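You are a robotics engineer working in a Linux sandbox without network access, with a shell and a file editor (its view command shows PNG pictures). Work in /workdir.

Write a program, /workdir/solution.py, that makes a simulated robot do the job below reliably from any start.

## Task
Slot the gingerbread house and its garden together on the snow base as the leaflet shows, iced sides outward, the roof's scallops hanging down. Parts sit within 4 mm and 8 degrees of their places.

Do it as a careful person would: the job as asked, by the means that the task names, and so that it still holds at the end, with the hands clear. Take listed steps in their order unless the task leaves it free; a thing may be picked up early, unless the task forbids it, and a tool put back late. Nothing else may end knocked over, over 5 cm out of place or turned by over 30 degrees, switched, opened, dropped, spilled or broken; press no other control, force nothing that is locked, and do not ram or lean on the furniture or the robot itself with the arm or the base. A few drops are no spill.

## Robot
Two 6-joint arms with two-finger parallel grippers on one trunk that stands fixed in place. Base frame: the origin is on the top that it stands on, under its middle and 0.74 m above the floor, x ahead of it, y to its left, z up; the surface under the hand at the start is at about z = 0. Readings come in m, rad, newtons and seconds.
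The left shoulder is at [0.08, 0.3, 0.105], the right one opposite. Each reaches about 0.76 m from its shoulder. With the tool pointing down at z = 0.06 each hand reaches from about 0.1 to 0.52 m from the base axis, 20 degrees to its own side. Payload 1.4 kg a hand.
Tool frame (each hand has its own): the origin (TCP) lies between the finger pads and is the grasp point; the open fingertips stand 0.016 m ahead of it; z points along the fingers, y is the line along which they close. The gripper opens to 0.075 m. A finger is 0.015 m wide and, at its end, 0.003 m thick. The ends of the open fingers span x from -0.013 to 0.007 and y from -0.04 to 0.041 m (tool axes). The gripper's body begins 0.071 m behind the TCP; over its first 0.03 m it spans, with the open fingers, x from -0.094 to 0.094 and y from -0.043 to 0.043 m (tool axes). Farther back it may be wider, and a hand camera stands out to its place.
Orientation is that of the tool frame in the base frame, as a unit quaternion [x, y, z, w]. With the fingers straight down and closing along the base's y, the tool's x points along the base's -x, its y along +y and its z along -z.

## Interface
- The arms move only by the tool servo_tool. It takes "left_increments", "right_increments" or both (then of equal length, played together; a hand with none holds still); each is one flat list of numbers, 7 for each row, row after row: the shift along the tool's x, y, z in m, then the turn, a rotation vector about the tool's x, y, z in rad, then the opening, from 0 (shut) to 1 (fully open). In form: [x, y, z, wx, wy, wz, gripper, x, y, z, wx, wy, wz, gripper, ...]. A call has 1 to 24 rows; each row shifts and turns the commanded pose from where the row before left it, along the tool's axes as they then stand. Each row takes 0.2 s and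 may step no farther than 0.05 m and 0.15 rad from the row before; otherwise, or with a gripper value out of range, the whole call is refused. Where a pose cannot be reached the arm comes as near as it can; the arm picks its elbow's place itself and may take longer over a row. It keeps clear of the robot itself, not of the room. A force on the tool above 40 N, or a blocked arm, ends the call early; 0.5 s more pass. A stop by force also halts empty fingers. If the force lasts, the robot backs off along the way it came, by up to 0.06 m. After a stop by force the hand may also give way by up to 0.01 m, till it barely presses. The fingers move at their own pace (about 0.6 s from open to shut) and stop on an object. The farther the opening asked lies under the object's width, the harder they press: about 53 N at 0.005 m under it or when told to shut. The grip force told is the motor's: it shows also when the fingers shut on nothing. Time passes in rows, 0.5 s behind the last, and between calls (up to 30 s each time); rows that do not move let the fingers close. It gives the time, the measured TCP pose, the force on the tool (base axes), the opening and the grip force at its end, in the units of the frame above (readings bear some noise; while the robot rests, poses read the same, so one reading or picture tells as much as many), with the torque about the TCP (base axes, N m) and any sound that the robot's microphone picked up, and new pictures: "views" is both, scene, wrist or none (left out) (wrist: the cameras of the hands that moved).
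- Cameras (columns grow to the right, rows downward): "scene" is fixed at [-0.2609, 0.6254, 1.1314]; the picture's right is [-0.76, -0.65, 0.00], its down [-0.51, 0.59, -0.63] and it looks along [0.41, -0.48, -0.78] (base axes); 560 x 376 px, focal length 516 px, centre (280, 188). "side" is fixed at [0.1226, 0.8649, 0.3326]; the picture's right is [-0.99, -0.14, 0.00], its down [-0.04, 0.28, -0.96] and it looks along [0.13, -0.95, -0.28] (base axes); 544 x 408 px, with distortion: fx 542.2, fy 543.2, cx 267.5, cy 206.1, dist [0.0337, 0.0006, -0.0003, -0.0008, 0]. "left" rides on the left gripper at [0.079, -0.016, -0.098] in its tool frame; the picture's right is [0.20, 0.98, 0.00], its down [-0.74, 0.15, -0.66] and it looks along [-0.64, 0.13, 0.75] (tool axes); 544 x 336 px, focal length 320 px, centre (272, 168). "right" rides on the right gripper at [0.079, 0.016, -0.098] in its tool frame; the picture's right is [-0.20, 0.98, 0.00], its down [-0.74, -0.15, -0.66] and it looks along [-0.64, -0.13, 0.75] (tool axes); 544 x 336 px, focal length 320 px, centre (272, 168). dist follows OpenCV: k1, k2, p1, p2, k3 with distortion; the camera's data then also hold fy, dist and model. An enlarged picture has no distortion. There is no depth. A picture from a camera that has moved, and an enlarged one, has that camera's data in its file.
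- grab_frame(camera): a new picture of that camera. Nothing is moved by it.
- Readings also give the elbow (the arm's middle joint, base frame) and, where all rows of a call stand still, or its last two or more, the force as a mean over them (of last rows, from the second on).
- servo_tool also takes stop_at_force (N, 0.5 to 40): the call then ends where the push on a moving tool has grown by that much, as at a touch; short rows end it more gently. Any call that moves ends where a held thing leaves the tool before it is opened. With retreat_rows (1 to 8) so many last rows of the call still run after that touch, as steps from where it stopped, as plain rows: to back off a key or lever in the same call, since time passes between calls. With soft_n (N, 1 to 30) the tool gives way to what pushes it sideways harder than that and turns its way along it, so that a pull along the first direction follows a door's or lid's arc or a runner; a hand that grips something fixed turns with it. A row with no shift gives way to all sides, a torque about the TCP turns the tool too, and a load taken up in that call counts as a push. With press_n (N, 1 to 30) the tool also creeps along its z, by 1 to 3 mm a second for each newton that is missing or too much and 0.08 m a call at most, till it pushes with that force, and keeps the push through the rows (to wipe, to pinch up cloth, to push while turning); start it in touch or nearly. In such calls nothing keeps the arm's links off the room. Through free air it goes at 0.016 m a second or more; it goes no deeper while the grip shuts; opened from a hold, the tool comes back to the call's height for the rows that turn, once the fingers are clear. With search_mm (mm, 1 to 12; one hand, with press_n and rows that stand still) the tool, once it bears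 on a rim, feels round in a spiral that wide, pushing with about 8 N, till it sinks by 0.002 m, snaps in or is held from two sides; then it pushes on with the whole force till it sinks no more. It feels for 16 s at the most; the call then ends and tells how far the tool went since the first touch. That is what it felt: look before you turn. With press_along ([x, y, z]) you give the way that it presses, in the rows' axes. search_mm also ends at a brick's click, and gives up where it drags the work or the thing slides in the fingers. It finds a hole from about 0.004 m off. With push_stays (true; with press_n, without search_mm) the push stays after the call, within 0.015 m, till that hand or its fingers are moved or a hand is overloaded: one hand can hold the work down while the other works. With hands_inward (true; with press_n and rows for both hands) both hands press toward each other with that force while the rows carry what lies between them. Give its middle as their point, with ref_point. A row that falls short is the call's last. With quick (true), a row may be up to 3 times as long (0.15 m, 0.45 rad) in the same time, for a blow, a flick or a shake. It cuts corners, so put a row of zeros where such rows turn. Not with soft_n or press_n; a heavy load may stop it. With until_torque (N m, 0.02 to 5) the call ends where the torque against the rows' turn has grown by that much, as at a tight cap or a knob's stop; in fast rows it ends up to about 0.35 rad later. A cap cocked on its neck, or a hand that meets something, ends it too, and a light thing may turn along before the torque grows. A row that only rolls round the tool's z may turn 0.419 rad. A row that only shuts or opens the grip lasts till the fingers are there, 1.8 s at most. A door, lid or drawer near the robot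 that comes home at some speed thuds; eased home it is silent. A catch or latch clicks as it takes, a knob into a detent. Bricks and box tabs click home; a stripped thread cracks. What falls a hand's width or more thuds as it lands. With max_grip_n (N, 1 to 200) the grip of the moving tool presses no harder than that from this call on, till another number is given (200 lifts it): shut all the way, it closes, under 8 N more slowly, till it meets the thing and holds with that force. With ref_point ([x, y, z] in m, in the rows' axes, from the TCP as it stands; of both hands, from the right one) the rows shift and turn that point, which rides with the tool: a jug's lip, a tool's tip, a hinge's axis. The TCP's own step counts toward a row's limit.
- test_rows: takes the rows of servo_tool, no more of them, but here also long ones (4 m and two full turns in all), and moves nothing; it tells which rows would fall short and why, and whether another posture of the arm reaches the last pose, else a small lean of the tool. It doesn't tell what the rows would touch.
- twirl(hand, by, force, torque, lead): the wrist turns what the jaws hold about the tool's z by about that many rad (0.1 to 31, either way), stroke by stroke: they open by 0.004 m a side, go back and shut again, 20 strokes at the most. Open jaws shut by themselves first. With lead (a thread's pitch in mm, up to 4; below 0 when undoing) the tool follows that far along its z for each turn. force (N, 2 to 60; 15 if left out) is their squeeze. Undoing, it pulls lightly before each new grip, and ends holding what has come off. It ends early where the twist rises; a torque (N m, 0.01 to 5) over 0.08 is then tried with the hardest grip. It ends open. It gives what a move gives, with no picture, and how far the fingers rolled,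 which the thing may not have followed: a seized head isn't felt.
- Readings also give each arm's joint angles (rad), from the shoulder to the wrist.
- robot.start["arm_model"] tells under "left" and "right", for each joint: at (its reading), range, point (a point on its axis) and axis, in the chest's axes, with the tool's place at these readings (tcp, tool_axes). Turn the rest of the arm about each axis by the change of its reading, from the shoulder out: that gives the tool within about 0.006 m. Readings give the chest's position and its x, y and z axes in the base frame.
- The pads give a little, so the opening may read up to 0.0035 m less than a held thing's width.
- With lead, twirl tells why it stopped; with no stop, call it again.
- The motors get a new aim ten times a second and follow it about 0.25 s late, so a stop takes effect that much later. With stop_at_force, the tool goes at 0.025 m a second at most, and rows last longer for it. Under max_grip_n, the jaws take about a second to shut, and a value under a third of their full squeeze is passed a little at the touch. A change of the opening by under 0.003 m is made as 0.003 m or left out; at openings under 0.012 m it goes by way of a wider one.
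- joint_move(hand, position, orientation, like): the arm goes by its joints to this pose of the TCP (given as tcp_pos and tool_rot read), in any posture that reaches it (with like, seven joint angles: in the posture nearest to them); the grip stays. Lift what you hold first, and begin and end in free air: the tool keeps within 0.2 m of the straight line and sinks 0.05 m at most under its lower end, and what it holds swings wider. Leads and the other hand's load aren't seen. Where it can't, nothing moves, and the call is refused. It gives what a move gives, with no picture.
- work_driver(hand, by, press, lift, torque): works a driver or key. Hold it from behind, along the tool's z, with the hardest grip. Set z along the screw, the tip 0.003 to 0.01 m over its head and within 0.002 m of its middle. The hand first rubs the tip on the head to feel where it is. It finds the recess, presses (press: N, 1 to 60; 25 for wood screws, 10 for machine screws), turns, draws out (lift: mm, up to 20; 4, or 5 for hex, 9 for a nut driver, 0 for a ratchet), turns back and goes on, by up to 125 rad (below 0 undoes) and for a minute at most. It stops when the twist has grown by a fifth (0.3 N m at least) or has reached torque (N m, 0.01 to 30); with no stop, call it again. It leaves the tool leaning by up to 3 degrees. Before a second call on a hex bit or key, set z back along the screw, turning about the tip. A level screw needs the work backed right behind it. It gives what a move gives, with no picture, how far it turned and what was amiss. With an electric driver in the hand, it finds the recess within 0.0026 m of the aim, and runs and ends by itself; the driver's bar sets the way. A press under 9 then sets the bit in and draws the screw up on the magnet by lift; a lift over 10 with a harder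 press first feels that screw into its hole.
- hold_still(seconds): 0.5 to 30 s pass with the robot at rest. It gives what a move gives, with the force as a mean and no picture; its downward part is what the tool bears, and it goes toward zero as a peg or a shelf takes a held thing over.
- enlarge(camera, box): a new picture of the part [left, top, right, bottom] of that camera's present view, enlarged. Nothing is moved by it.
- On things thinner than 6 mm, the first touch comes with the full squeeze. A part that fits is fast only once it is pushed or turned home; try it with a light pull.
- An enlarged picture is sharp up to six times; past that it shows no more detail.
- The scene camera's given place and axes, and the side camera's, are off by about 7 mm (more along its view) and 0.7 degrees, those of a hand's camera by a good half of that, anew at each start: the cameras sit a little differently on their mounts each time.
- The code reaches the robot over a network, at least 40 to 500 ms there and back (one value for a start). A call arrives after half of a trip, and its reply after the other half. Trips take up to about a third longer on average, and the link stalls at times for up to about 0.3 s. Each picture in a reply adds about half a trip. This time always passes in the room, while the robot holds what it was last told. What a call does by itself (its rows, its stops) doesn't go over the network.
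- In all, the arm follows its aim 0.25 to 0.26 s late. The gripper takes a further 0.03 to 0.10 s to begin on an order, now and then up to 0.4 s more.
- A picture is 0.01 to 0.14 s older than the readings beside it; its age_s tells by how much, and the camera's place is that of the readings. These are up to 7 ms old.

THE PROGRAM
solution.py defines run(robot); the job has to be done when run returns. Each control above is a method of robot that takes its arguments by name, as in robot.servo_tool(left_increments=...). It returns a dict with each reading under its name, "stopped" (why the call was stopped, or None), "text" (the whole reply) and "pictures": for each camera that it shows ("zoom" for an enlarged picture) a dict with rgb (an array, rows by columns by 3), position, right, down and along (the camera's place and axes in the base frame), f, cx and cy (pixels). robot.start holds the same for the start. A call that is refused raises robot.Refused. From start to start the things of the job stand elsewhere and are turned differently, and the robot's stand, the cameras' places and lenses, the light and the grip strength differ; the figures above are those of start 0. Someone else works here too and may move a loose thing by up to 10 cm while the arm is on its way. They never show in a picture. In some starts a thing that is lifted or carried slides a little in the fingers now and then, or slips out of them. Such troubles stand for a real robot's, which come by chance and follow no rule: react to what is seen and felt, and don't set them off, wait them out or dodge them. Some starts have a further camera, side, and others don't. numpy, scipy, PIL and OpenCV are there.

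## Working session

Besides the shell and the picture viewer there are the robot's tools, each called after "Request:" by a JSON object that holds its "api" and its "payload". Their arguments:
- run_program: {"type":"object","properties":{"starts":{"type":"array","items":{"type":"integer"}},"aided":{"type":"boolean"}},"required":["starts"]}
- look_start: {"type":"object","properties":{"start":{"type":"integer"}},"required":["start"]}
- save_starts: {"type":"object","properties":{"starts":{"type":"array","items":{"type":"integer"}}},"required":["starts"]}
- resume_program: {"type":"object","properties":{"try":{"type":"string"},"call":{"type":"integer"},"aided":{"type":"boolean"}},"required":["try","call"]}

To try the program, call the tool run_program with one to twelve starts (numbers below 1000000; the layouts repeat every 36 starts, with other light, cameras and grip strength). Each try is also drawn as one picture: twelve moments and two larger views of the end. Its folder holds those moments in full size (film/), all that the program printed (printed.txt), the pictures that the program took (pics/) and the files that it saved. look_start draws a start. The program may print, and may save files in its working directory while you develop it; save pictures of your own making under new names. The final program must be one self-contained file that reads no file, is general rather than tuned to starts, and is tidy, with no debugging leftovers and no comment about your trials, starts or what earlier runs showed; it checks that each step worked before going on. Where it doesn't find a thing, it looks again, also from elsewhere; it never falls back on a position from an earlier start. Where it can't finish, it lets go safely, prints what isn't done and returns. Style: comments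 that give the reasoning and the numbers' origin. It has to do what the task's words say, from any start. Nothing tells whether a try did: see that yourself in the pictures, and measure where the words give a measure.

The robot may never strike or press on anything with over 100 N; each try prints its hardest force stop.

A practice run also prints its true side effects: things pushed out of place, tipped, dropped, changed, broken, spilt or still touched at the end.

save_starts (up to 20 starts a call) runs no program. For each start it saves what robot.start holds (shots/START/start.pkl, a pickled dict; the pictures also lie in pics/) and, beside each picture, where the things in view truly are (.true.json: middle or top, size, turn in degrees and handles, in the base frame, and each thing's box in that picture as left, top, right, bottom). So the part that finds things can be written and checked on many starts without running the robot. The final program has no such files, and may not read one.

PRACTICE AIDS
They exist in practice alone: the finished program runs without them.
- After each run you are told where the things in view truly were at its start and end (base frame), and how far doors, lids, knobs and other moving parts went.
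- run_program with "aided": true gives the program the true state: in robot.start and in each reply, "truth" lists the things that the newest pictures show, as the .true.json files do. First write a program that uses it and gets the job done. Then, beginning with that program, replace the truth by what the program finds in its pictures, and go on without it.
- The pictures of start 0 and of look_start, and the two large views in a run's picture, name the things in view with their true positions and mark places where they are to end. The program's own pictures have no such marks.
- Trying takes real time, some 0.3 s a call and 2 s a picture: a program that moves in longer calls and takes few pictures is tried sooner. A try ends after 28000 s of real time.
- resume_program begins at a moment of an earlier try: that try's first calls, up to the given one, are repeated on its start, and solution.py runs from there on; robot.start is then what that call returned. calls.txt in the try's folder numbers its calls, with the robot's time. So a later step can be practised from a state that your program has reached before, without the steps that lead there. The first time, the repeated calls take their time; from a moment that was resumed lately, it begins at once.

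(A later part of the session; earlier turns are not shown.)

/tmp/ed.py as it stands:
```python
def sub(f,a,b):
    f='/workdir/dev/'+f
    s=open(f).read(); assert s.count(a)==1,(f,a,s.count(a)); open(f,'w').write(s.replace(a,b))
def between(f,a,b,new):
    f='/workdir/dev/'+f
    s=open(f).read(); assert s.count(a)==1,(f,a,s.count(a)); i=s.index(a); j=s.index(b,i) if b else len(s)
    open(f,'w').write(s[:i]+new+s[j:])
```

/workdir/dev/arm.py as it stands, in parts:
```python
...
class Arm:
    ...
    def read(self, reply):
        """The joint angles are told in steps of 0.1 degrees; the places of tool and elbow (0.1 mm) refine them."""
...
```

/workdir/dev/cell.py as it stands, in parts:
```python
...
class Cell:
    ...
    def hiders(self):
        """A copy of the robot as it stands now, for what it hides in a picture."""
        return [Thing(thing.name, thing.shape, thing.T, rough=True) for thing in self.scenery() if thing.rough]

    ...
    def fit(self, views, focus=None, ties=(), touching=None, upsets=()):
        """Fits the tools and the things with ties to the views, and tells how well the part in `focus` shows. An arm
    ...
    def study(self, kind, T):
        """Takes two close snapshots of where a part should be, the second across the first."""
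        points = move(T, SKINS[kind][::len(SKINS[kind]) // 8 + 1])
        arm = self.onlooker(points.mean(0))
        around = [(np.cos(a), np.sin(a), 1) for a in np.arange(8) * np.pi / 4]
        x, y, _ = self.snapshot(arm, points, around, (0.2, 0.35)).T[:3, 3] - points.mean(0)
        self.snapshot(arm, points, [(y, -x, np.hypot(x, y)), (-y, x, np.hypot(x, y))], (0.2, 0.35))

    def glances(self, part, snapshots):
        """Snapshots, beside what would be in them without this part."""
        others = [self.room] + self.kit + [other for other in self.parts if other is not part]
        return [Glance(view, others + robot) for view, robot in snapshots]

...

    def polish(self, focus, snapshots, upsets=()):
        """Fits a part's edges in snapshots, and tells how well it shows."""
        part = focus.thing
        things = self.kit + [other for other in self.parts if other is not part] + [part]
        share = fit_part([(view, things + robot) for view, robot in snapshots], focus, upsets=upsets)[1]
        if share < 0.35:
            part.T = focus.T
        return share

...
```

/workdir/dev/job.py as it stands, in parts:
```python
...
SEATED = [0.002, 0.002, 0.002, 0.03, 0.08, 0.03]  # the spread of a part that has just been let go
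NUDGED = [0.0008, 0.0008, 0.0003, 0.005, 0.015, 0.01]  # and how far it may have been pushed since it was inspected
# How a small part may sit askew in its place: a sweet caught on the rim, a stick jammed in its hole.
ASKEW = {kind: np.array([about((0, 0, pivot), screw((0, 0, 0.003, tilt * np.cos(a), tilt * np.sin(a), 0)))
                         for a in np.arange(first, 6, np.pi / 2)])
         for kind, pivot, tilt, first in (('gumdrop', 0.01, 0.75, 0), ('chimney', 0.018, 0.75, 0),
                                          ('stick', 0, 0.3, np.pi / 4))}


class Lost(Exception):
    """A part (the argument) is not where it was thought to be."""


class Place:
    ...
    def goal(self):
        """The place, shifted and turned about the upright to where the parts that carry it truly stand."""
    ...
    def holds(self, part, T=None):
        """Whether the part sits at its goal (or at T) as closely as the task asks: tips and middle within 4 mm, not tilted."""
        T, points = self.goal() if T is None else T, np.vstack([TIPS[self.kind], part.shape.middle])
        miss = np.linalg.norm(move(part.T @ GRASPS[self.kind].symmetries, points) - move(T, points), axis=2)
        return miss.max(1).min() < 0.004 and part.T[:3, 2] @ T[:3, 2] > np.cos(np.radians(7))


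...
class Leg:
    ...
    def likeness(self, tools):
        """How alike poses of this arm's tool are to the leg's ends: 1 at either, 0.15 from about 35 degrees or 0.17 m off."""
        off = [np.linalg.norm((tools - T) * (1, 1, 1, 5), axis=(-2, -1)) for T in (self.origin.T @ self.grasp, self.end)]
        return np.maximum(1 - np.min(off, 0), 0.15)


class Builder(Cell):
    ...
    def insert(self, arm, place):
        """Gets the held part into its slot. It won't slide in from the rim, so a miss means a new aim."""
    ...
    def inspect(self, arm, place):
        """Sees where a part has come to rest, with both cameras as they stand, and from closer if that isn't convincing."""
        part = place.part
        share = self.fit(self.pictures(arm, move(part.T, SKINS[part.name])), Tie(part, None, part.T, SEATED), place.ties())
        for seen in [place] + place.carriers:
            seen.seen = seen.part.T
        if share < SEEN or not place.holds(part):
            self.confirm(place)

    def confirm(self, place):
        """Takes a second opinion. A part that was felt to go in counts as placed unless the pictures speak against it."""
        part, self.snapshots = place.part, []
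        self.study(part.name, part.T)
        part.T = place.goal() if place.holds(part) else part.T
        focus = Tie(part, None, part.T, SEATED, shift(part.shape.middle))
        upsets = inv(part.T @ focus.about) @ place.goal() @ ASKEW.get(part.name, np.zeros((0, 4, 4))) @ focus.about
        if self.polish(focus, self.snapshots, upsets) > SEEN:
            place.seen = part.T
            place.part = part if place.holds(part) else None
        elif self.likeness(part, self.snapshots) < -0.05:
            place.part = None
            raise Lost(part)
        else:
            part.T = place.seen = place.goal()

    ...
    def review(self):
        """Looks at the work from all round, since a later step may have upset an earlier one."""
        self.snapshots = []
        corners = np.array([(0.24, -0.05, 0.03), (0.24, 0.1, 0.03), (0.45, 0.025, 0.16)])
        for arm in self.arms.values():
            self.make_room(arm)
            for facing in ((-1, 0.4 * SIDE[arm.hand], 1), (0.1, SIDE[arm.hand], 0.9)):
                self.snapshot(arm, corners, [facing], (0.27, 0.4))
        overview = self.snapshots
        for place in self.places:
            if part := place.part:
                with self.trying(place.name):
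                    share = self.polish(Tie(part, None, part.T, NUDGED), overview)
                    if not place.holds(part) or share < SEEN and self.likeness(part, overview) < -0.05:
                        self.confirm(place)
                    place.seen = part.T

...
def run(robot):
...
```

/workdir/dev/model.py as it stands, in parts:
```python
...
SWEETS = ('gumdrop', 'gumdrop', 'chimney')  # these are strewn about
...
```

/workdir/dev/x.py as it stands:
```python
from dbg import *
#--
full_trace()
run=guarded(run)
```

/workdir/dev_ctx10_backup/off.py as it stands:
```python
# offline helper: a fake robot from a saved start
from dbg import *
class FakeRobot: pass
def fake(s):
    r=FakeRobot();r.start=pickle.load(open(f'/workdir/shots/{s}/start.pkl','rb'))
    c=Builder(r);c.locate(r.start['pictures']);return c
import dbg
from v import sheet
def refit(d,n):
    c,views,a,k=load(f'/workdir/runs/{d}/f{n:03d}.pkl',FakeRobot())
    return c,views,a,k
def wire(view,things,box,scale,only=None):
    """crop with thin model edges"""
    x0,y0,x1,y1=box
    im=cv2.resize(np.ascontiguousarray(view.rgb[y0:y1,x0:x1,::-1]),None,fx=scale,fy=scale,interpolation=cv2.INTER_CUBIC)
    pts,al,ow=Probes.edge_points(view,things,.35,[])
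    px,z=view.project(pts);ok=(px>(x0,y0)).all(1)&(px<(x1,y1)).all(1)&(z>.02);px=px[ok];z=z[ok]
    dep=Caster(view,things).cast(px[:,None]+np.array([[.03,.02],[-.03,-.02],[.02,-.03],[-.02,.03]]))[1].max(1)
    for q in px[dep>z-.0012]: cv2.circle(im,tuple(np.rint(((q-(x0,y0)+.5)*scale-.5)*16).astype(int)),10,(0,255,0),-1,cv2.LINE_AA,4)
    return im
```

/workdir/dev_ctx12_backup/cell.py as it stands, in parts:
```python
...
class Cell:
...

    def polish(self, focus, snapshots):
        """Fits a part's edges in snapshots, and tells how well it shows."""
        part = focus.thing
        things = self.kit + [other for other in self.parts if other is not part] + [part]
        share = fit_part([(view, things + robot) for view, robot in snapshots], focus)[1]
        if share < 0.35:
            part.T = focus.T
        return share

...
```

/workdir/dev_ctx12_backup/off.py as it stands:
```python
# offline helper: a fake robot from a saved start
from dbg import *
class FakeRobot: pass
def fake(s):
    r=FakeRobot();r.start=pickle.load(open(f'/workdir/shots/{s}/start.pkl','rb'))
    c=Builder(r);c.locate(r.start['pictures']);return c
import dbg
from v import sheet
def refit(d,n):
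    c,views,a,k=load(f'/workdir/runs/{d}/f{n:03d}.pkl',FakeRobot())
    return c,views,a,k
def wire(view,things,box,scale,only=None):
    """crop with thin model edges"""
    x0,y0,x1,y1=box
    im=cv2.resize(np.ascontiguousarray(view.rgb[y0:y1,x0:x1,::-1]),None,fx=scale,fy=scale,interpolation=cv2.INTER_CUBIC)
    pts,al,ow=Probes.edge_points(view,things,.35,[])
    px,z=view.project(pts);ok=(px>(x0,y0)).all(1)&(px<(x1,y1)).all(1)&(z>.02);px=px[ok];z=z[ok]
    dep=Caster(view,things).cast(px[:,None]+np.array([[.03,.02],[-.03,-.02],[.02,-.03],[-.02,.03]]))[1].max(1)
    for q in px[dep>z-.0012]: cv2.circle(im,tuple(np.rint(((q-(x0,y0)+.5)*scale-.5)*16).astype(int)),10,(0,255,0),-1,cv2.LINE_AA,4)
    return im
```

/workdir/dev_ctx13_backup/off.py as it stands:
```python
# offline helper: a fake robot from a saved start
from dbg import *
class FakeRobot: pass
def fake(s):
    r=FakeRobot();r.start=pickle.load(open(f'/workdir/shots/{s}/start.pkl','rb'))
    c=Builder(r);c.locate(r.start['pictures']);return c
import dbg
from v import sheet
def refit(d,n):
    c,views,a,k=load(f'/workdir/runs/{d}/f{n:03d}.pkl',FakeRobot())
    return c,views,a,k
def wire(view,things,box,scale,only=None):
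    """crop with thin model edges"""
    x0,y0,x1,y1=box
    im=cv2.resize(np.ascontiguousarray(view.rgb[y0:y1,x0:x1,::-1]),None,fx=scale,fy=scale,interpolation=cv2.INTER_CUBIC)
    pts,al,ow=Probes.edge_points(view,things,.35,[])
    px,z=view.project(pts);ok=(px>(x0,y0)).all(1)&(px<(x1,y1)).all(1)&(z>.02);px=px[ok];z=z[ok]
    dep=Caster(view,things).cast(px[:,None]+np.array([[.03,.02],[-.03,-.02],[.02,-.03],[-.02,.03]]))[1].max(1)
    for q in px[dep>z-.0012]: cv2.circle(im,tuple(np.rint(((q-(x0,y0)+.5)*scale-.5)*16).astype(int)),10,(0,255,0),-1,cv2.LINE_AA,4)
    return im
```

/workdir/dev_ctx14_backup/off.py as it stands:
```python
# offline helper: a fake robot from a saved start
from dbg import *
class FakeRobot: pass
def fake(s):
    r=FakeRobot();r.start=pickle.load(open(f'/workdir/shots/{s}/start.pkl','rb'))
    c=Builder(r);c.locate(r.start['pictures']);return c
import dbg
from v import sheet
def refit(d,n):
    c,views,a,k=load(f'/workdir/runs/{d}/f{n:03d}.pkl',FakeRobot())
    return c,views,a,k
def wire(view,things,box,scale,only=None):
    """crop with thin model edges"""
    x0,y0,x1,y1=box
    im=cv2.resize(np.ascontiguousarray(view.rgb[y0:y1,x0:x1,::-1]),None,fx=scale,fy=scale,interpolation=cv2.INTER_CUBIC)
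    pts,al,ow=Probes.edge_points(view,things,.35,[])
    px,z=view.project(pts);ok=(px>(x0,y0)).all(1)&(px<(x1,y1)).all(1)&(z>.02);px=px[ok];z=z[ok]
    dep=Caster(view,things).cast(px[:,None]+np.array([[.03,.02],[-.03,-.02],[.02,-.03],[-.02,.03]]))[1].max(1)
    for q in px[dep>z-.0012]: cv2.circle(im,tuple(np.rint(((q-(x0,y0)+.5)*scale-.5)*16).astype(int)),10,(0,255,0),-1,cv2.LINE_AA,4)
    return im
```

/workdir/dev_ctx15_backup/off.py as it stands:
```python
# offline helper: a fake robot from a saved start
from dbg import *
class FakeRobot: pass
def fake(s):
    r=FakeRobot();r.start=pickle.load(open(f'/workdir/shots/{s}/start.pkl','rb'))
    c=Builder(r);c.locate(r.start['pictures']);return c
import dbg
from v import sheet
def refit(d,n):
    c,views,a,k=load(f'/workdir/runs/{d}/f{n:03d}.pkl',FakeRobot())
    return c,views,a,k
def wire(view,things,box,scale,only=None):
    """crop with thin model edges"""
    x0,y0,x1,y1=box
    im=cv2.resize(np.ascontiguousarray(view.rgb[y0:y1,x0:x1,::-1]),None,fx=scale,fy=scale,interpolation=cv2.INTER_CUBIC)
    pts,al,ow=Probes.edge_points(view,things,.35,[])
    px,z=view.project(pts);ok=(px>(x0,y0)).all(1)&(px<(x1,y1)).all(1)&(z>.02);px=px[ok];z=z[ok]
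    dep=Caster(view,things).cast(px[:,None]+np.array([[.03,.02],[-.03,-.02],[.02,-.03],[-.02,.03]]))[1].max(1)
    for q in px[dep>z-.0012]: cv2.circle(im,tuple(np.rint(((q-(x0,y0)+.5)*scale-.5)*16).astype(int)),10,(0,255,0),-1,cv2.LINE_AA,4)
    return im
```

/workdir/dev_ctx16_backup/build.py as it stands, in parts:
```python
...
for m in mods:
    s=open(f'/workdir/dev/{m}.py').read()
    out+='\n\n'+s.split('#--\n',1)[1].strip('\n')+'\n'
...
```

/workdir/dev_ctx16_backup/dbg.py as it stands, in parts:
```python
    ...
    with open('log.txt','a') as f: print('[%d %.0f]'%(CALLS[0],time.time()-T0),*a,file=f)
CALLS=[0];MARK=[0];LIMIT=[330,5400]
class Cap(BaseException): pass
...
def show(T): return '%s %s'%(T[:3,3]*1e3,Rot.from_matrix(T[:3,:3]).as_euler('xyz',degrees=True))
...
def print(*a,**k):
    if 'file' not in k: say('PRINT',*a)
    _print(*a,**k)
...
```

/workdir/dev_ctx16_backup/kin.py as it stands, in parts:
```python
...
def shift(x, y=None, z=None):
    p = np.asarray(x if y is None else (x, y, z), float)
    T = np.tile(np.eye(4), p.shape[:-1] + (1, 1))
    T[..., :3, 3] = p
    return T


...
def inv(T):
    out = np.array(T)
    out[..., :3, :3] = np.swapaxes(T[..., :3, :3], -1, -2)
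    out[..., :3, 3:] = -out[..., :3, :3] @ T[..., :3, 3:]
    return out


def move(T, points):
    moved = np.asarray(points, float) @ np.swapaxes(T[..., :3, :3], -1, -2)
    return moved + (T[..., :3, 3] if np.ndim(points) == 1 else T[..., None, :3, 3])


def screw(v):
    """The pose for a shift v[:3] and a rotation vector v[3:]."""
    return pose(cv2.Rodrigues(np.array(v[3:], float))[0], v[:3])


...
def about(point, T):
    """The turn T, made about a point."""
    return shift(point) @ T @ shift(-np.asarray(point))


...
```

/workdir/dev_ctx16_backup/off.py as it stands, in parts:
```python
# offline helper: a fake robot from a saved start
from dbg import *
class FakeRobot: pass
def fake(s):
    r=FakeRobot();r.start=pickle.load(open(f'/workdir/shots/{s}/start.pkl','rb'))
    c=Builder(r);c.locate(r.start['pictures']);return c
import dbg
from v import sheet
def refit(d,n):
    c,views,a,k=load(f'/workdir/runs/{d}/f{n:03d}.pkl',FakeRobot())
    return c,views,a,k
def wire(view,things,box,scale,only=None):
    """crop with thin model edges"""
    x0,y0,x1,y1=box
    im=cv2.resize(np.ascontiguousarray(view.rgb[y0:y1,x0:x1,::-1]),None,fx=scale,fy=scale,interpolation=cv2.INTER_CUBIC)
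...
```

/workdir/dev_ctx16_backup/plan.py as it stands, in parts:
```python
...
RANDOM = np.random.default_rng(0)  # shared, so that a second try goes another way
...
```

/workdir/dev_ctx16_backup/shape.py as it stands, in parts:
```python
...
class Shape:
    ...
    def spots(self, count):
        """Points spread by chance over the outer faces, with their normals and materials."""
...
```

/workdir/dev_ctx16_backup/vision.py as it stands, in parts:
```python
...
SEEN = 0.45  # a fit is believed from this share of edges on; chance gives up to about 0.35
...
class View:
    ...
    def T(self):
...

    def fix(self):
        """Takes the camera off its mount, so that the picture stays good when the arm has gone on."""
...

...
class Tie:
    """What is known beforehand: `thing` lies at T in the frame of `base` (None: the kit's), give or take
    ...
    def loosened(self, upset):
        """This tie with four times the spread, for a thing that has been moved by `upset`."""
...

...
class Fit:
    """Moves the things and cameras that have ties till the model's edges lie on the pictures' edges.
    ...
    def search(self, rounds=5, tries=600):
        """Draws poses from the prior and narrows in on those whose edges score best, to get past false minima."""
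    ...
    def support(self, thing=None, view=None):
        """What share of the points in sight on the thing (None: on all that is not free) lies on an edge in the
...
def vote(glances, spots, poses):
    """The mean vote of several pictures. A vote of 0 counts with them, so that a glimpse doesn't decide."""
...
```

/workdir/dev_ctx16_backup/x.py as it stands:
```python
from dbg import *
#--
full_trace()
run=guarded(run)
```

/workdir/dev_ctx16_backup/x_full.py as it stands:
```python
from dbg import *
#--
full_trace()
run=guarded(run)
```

View /tmp/o.png

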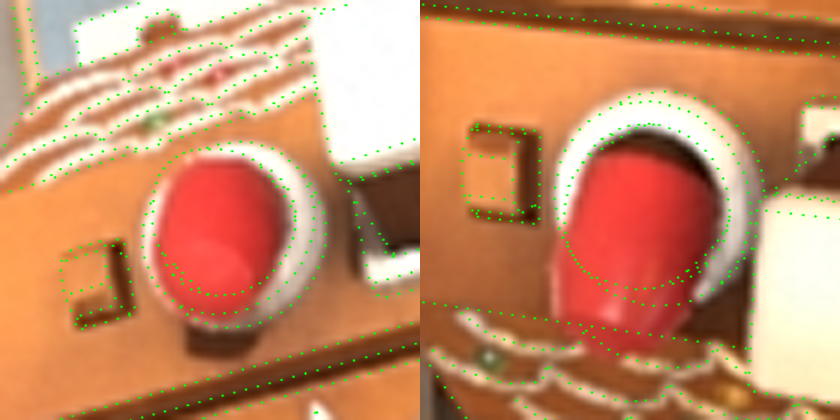

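```bash
cd /workdir/dev; cat > /tmp/c2.py <<'E'
import sys,warnings,re,glob;sys.path.insert(0,'/workdir/dev');warnings.simplefilter('ignore')
from off import *
def case(d,n,pname):
    c,views,a,k=refit(d,n)
    c.fit(views);c.snapshots.append((views[0].fix(),c.hiders()))
    place=[p for p in c.places if p.name==pname][0];part=place.part
    if part is None: return
    G=place.goal();part.T=G
    focus = Tie(part, None, part.T, SEATED, shift(part.shape.middle))
    things = c.kit + [o for o in c.parts if o is not part] + [part]
    scenes=[(v,things+r) for v,r in c.snapshots]
    gl=c.glances(part,c.snapshots);sp=part.shape.spots(80);mid=shift(part.shape.middle)
    out=[]
    def rel(T): return '%s %.0f'%(np.round((move(T,part.shape.middle)-move(G,part.shape.middle))*1e3,1),np.degrees(np.arccos(min(1,T[2,2]))))
    for k,up in enumerate([np.eye(4),np.eye(4),*ASKEW[part.name]]):
        part.T=G@up
        f=Fit(scenes,[focus.loosened(up) if k else focus]).run()
        out.append('%.2f/%.2f %s'%(f.support(part),vote(gl,sp,part.T),rel(part.T)))
    dd=RANDOM.uniform(-1,1,(3000,6))*(.009,.009,.004,.8,.8,0)+(0,0,.003,0,0,0)
    P=np.array([G@mid@screw(x)@inv(mid) for x in dd]);v=vote(gl,sp,P)
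    e=RANDOM.uniform(-1,1,(200,6))*(.0018,.0018,.001,.05,.05,0)
    Q=np.array([G@mid@screw(x)@inv(mid) for x in e]);w=vote(gl,sp,Q)
    top=np.argsort(-v)[:30]
    print(d,n,pname,' | '.join(out),'\n     VOTE near %.2f far %.2f top30 mean %s'%(w.max(),v.max(),np.round(dd[top,:3].mean(0)*1e3,1)))
for f in sorted(glob.glob('/workdir/runs/06[1-7]*/log.txt')):
    L=open(f).read().splitlines();d=f.split('/')[-2];last=None
    for l in L:
        if m:=re.match(r'\[\d+ \d+\] fit (\d+)',l): last=int(m[1])
        if m:=re.search(r'> confirm \(\d+\) (\w+ gumdrop)',l):
            try: print('  was',l[-60:]);case(d,last,m[1])
            except Exception as e: print(d,last,'ERR',repr(e)[:60])
E
timeout 570 python3 /tmp/c2.py 2>&1 | cut -c1-260 | head -70
```

```text
  was firm (11) back gumdrop [425.6  24.7 141.3] [-0.3 -0.4  0.2] 
061_start14 205 back gumdrop 0.86/0.47 [0.5 0.2 0.6] 1 | 0.85/0.44 [0.5 0.2 0.7] 3 | 0.40/0.38 [-0.   0.2  2.9] 39 | 0.40/0.44 [0.2 0.1 2.5] 47 | 0.44/0.47 [0.2 0.6 2.8] 40 | 0.54/0.35 [-0.6  0.1  4. ] 38 
     VOTE near 0.54 far 0.52 top30 mean [ 0.3 -0.1  1.2]
  was firm (11) back gumdrop [429.8  25.7 141.4] [ 0.2 -1.4 -0.3] 
061_start17 182 back gumdrop 0.81/0.43 [ 0.1 -0.   0.3] 1 | 0.81/0.43 [0.1 0.  0.3] 2 | 0.42/0.42 [-0.1 -0.1  2.7] 43 | 0.43/0.43 [ 0.8 -0.1  2.5] 43 | 0.49/0.47 [-0.4  0.9  3.6] 39 | 0.35/0.37 [-0.4 -0.4  2.9] 44 
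     VOTE near 0.54 far 0.54 top30 mean [0.2 1.4 3. ]
  was firm (10) back gumdrop [428.3  25.  141.1] [-0.   3.  -0.2] 
064_start3 190 back gumdrop 0.59/0.49 [0.9 0.3 0.1] 3 | 0.64/0.50 [1.1 0.4 0.1] 7 | 0.52/0.37 [ 0.3 -0.9  3.8] 44 | 0.29/0.43 [0.6 0.2 1.6] 50 | 0.54/0.40 [0.5 0.9 3.9] 46 | 0.37/0.45 [-0.7  0.2  4.5] 34 
     VOTE near 0.52 far 0.51 top30 mean [1.4 0.9 2.1]
  was   > confirm (6) back gumdrop [426.   25.  141.3] [0. 0. 0.] 
066_start42 289 back gumdrop 0.17/0.18 [ 1.4 -0.6  0.1] 0 | 0.22/0.26 [ 1.5 -1.9  1.5] 5 | 0.09/0.17 [ 1.6 -1.4  1.5] 43 | 0.13/-0.04 [1.1 1.4 0.5] 39 | 0.21/0.36 [1.6 0.1 3.1] 43 | 0.15/0.05 [-0.4 -0.2  1.7] 37 
     VOTE near 0.32 far 0.58 top30 mean [ 3.8 -6.3  2. ]
  was [1422 3083]   > confirm (10) back gumdrop EMPTY 
066_start42 328 back gumdrop 0.15/0.21 [ 1.1 -1.4 -0.3] 2 | 0.25/0.32 [ 1.9 -4.2 -1.6] 8 | 0.26/0.47 [ 2.2 -5.1 -0.7] 44 | 0.30/0.35 [ 1.7 -3.2  0.8] 50 | 0.49/0.49 [ 1.4 -2.1  1.6] 42 | 0.30/0.21 [-0.4  0.2  5.5] 36 
     VOTE near 0.27 far 0.58 top30 mean [ 3.3 -4.9  2.4]
  was firm (10) back gumdrop [424.9  26.  140.9] [ 0.  -1.8 -0. ] 
067_start40 244 back gumdrop 0.57/0.50 [ 0.1  0.3 -0.2] 2 | 0.57/0.50 [-0.   0.4 -0.1] 4 | 0.46/0.51 [0.2 0.  1.5] 43 | 0.48/0.37 [2.1 0.2 2.6] 40 | 0.52/0.47 [-0.9  1.5  4.4] 44 | 0.36/0.45 [-0.9  0.6  3.4] 36 
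     VOTE near 0.58 far 0.64 top30 mean [0.1 3.7 2. ]
```

```bash
cd /workdir/dev; cat > /tmp/c3.py <<'E'
import sys,warnings,re,glob;sys.path.insert(0,'/workdir/dev');warnings.simplefilter('ignore')
from off import *
from dbg import overlay
def case(d,n,pname):
    c,views,a,k=refit(d,n)
    c.fit(views);c.snapshots.append((views[0].fix(),c.hiders()))
    place=[p for p in c.places if p.name==pname][0];part=place.part
    G=place.goal();part.T=G
    focus = Tie(part, None, part.T, SEATED, shift(part.shape.middle))
    things = c.kit + [o for o in c.parts if o is not part] + [part]
    scenes=[(v,things+r) for v,r in c.snapshots]
    gl=c.glances(part,c.snapshots);sp=part.shape.spots(80);mid=shift(part.shape.middle)
    def rel(T): return '%s %.0f'%(np.round((move(T,part.shape.middle)-move(G,part.shape.middle))*1e3,1),np.degrees(np.arccos(min(1,T[2,2]))))
    out=[];ims=[]
    for a in np.arange(8)*np.pi/4:
        up=about((0,0,0.0),screw((0,0,.003,.45*np.cos(a),.45*np.sin(a),0)))
        part.T=G@up
        f=Fit(scenes,[Tie(part,None,part.T,[.003,.003,.003,.2,.2,.03],mid)]).run()
        out.append('%.2f/%.2f %s'%(f.support(part),vote(gl,sp,part.T),rel(part.T)))
    print(d,n,' | '.join(out))
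for d,n in (('061_start14',205),('061_start17',182),('064_start3',190),('066_start42',289),('066_start42',328),('067_start40',244)): case(d,n,'back gumdrop')
E
timeout 570 python3 /tmp/c3.py 2>&1 | cut -c1-300 | head -70; grep -rh "gumdrop" /workdir/runs/067_start40/*.json 2>/dev/null | head -3 | cut -c1-300; ls /workdir/runs/067_start40 | grep -v "^f[0-9]\|^c_"
```

```text
061_start14 205 0.45/0.30 [ 0.1 -3.9  2.5] 28 | 0.50/0.36 [ 2.6 -2.3  3.5] 23 | 0.42/0.32 [4.  0.1 3.5] 25 | 0.55/0.41 [1.3 3.7 4.6] 28 | 0.46/0.31 [0.5 3.9 3.3] 26 | 0.21/0.24 [-2.6  2.9  3.9] 28 | 0.30/0.26 [-3.7 -0.3  3.4] 30 | 0.40/0.39 [-1.9 -3.1  2.6] 28
061_start17 182 0.44/0.26 [ 0.4 -4.   1.7] 25 | 0.45/0.43 [ 2.9 -2.5  2.1] 24 | 0.42/0.41 [3.4 0.3 2.6] 26 | 0.33/0.52 [2.3 2.6 2.6] 26 | 0.41/0.46 [-0.8  4.3  2.3] 29 | 0.40/0.46 [-2.3  3.   2.9] 24 | 0.21/0.31 [-3.7  0.   2.6] 29 | 0.43/0.29 [-2.2 -1.9  3.1] 23
064_start3 190 0.25/0.20 [ 0.3 -4.   3.5] 26 | 0.42/0.34 [ 3.5 -2.3  3.5] 25 | 0.53/0.34 [4.5 0.2 3.4] 26 | 0.52/0.39 [3.5 2.5 3.5] 25 | 0.58/0.42 [0.2 3.5 4.6] 24 | 0.41/0.32 [-1.   3.6  3.4] 28 | 0.24/0.21 [-3.9  0.2  3.8] 27 | 0.35/0.18 [-2.1 -2.8  2.3] 27
066_start42 289 0.42/0.38 [ 2.  -5.9  2.4] 28 | 0.48/0.53 [ 2.9 -4.6  1.3] 26 | 0.14/0.16 [ 5.1 -0.1  1.2] 23 | 0.04/0.07 [2.9 3.  1.8] 26 | 0.09/0.14 [1.7 4.2 2.2] 26 | 0.06/-0.08 [-3.2  2.8  2. ] 25 | 0.12/-0.07 [-3.6 -0.2  1.8] 27 | 0.18/0.08 [-2.7 -2.7  2.2] 24
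066_start42 328 0.22/0.49 [ 1.3 -4.5  1.9] 24 | 0.46/0.51 [ 3.1 -5.   1.1] 22 | 0.15/0.28 [ 4.  -0.3  2.8] 18 | 0.18/0.12 [2.9 3.2 3.2] 19 | 0.19/-0.05 [0.8 5.1 1.8] 27 | 0.21/-0.15 [-3.2  3.5  1.7] 29 | 0.11/-0.19 [-4.8 -0.   1.3] 24 | 0.14/0.03 [-2.5 -5.   1.8] 25
067_start40 244 0.38/0.30 [-0.5 -2.8  2.5] 19 | 0.32/0.24 [ 2.9 -2.3  3.1] 25 | 0.39/0.34 [3.8 0.3 3. ] 27 | 0.39/0.48 [2.9 2.7 3.2] 28 | 0.65/0.63 [-0.   4.7  2.9] 32 | 0.67/0.55 [-2.   3.1  3. ] 27 | 0.56/0.51 [-1.7  0.9  0.7] 23 | 0.52/0.35 [-1.8 -1.7  1.8] 28
calls.pkl
calls.txt
film
film.png
log.txt
pics
printed.txt
solution.py
```

```bash
cd /workdir/dev; grep -n "^SEEN" *.py; cat > /tmp/e6.py <<'E'
import sys;sys.path.insert(0,'/tmp')
from ed import *
between('job.py',"# How a small part may sit askew","\n\nclass Lost",'''# How a small part may sit askew in its place: a sweet caught on the rim, a stick jammed in its hole.
ASKEW = {kind: [about((0, 0, pivot), screw((0, 0, 0.003, tilt * np.cos(a), tilt * np.sin(a), 0)))
                for a in np.arange(8) * np.pi / 4]
         for kind, pivot, tilt in (('gumdrop', 0, 0.45), ('chimney', 0.018, 0.75), ('stick', 0, 0.3))}
LEANING = [0.003, 0.003, 0.003, 0.2, 0.2, 0.03]  # the spread about each of those
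SURE = 0.6  # a sweet shows half its edges even when it sits askew, so it takes more than that
''')
between('job.py',"        if share < SEEN or not place.holds(part):\n            self.confirm","        elif self.likeness(part, self.snapshots) < -0.05:",'''        if share < (SURE if part.name in SWEETS else SEEN) or not place.holds(part):
            self.confirm(place)

    def confirm(self, place):
        """Takes a second opinion, by edges and colours. A part that was felt to go in counts as placed unless the
        pictures speak against it."""
        part, self.snapshots = place.part, []
        self.study(part.name, part.T)
        guesses = [(place.goal() if place.holds(part) else part.T, SEATED, 0.1)]
        guesses += [(place.goal() @ T, LEANING, 0) for T in ASKEW.get(part.name, ())]
        results = []
        for part.T, spread, credit in guesses:
            share = self.polish(Tie(part, None, part.T, spread, shift(part.shape.middle)), self.snapshots)
            results.append((share + self.likeness(part, self.snapshots) + credit, share, part.T))
        _, share, part.T = max(results, key=lambda result: result[0])
        if share > SEEN:
            place.seen = part.T
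            place.part = part if place.holds(part) else None
''')
sub('job.py',"""                    if not place.holds(part) or share < SEEN and self.likeness(part, overview) < -0.05:
""","""                    doubtful = share < SURE if part.name in SWEETS else share < SEEN and self.likeness(part, overview) < -0.05
                    if doubtful or not place.holds(part):
""")
sub('cell.py',"def polish(self, focus, snapshots, upsets=()):","def polish(self, focus, snapshots):")
sub('cell.py',"for view, robot in snapshots], focus, upsets=upsets)[1]","for view, robot in snapshots], focus)[1]")
E
python3 /tmp/e6.py; cat > /tmp/c4.py <<'E'
import sys,warnings,re,glob;sys.path.insert(0,'/workdir/dev');warnings.simplefilter('ignore')
from off import *
Cell.study=lambda s,*a: s.snapshots.extend(s.keep)
P=Cell.polish;R=[]
def polish(s,f,sn):
    r=P(s,f,sn);R.append('%.2f%+.2f'%(r,s.likeness(f.thing,sn)));return r
Cell.polish=polish
def case(d,n,pname):
    c,views,a,k=refit(d,n)
    c.fit(views);c.keep=c.snapshots+[(views[0].fix(),c.hiders())]
    place=[p for p in c.places if p.name==pname][0];part=place.part;del R[:];t=time.time()
    c.confirm(place)
    print(d,n,pname,'OK' if place.part else 'REJECT',show(part.T),' '.join(R),'%.0fs'%(time.time()-t))
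for f in sorted(glob.glob('/workdir/runs/06[1-7]*/log.txt')):
    L=open(f).read().splitlines();d=f.split('/')[-2];last=None
    for l in L:
        if m:=re.match(r'\[\d+ \d+\] fit (\d+)',l): last=int(m[1])
        if m:=re.search(r'> confirm \(\d+\) (\w+ gumdrop|chimney|\w+ stick)',l):
            try: print('  was',l[-50:]);case(d,last,m[1])
            except Exception as e: print(d,last,'ERR',repr(e)[:60])
E
timeout 570 python3 /tmp/c4.py 2>&1 | cut -c1-220 | head -70
```

```text
vision.py:6:SEEN = 0.45  # a fit is believed from this share of edges on; chance gives up to about 0.35
  was back gumdrop [425.6  24.7 141.3] [-0.3 -0.4  0.2] 
061_start14 205 back gumdrop OK [425.6  25.1 142. ] [ 0.2 -1.3  0.2] 0.86+0.47 0.45+0.30 0.50+0.36 0.42+0.32 0.55+0.41 0.46+0.31 0.21+0.10 0.30+0.19 0.40+0.39 4s
  was back gumdrop [429.8  25.7 141.4] [ 0.2 -1.4 -0.3] 
061_start17 182 back gumdrop REJECT [429.   25.8 144.5] [16.3 18.3  2.6] 0.11+0.21 0.44+0.26 0.45+0.43 0.42+0.41 0.33+0.38 0.41+0.46 0.40+0.46 0.21+0.23 0.43+0.29 3s
  was  (9) chimney [398.6  26.2 141.2] [-0.4 -0.1 -0.7] 
061_start17 187 chimney OK [398.6  26.3 141.2] [-0.3 -0.2 -0.6] 0.77+0.42 0.31+0.33 0.78+0.42 0.72+0.42 0.78+0.42 0.71+0.42 0.62+0.43 0.73+0.42 0.78+0.43 10s
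  was  right stick [301.3  -1.3  17.2] [ 0.2  0.2 -0. ] 
064_start0 145 right stick OK [301.3  -1.3  17.2] [ 0.2  0.2 -0. ] 0.48-0.00 0.21-0.34 0.23-0.17 0.21-0.04 0.20-0.08 0.38-0.04 0.15-0.04 0.07-0.01 0.12-0.25 4s
  was back gumdrop [428.3  25.  141.1] [-0.   3.  -0.2] 
064_start3 190 back gumdrop OK [428.3  25.1 141.1] [-0.   3.  -0.2] 0.59+0.49 0.25+0.16 0.42+0.34 0.53+0.34 0.52+0.39 0.58+0.42 0.41+0.32 0.24+0.13 0.35+0.18 3s
  was [1216 2577]   > confirm (7) chimney EMPTY 
066_start42 235 chimney REJECT [398.9  12.7 140.6] [0.4 0.5 6.7] 0.54+0.45 0.62+0.38 0.55+0.42 0.13+0.09 0.10+0.12 0.15+0.14 0.54+0.43 0.60+0.41 0.18-0.10 11s
  was m (6) back gumdrop [426.   25.  141.3] [0. 0. 0.] 
066_start42 289 back gumdrop REJECT [427.8  24.8 143.7] [24.8  7.3 -1.4] 0.17+0.10 0.42+0.38 0.48+0.53 0.14+0.15 0.04+0.08 0.09-0.01 0.06-0.10 0.12-0.13 0.18+0.05 3s
  was [1422 3083]   > confirm (10) back gumdrop EMPTY 
066_start42 328 back gumdrop REJECT [427.1  23.3 143.1] [18.4 11.6  0.8] 0.15+0.16 0.22+0.35 0.46+0.51 0.15+0.19 0.18+0.07 0.19-0.06 0.21-0.12 0.11-0.15 0.14-0.02 3s
  was back gumdrop [424.9  26.  140.9] [ 0.  -1.8 -0. ] 
067_start40 244 back gumdrop REJECT [424.7  24.8 145.8] [-32.4  -1.3   0.7] 0.57+0.50 0.38+0.30 0.32+0.17 0.39+0.34 0.39+0.48 0.65+0.63 0.67+0.55 0.56+0.51 0.52+0.35 3s
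```

```bash
cd /workdir/dev; cat > /tmp/e7.py <<'E'
import sys;sys.path.insert(0,'/tmp')
from ed import *
sub('job.py',"""        guesses = [(place.goal() if place.holds(part) else part.T, SEATED, 0.1)]
        guesses += [(place.goal() @ T, LEANING, 0) for T in ASKEW.get(part.name, ())]
""","""        guesses = [(place.goal(), SEATED, 0.1), (part.T, SEATED, 0)]
        guesses += [(place.goal() @ T, LEANING, 0) for T in ASKEW.get(part.name, ())]
""")
E
python3 /tmp/e7.py; timeout 300 python3 /tmp/c4.py 2>&1 | grep -v "  was" | cut -c1-130; python3 /tmp/smoke.py 2>&1 | tail -3; cp x_full.py x.py; python3 build.py dbg x
```

```text
061_start14 205 back gumdrop OK [425.6  25.1 142. ] [ 0.2 -1.3  0.2] 0.86+0.47 0.86+0.49 0.45+0.30 0.50+0.36 0.42+0.32 0.55+0.41 0
061_start17 182 back gumdrop OK [429.6  25.6 141.8] [ 0.2 -1.2 -0.5] 0.81+0.43 0.11+0.21 0.44+0.26 0.45+0.43 0.42+0.41 0.33+0.38 0
061_start17 187 chimney OK [398.9  26.1 141.3] [-0.7 -0.8 -0.8] 0.76+0.42 0.77+0.42 0.31+0.33 0.78+0.42 0.72+0.42 0.78+0.42 0.71+0
064_start0 145 right stick OK [301.3  -1.3  17.2] [ 0.2  0.2 -0. ] 0.48-0.00 0.46-0.01 0.21-0.34 0.23-0.17 0.21-0.04 0.20-0.08 0.3
064_start3 190 back gumdrop OK [428.3  25.1 141.1] [-0.   3.  -0.2] 0.59+0.49 0.21+0.22 0.25+0.16 0.42+0.34 0.53+0.34 0.52+0.39 0.
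066_start42 235 chimney REJECT [399.9  13.6 140.6] [ 1.7 -1.3 11.7] 0.62+0.41 0.54+0.45 0.62+0.38 0.55+0.42 0.13+0.09 0.10+0.12 0.
066_start42 289 back gumdrop REJECT [427.8  24.8 143.7] [24.8  7.3 -1.4] 0.17+0.10 0.16+0.10 0.42+0.38 0.48+0.53 0.14+0.15 0.04+0.
066_start42 328 back gumdrop REJECT [427.1  23.3 143.1] [18.4 11.6  0.8] 0.15+0.16 0.15+0.16 0.22+0.35 0.46+0.51 0.15+0.19 0.18+0.
067_start40 244 back gumdrop REJECT [424.7  24.8 145.8] [-32.4  -1.3   0.7] 0.57+0.50 0.58+0.51 0.38+0.30 0.32+0.17 0.39+0.34 0.39
[]
2449 lines
```

```bash
cd /workdir/dev; sed -i 's/LIMIT=\[330,5400\]/LIMIT=[330,7500]/' dbg.py; python3 build.py dbg x; df -h /workdir | tail -1
```

```text
2449 lines
/dev/vda        252G   39G   43G  49% /
```

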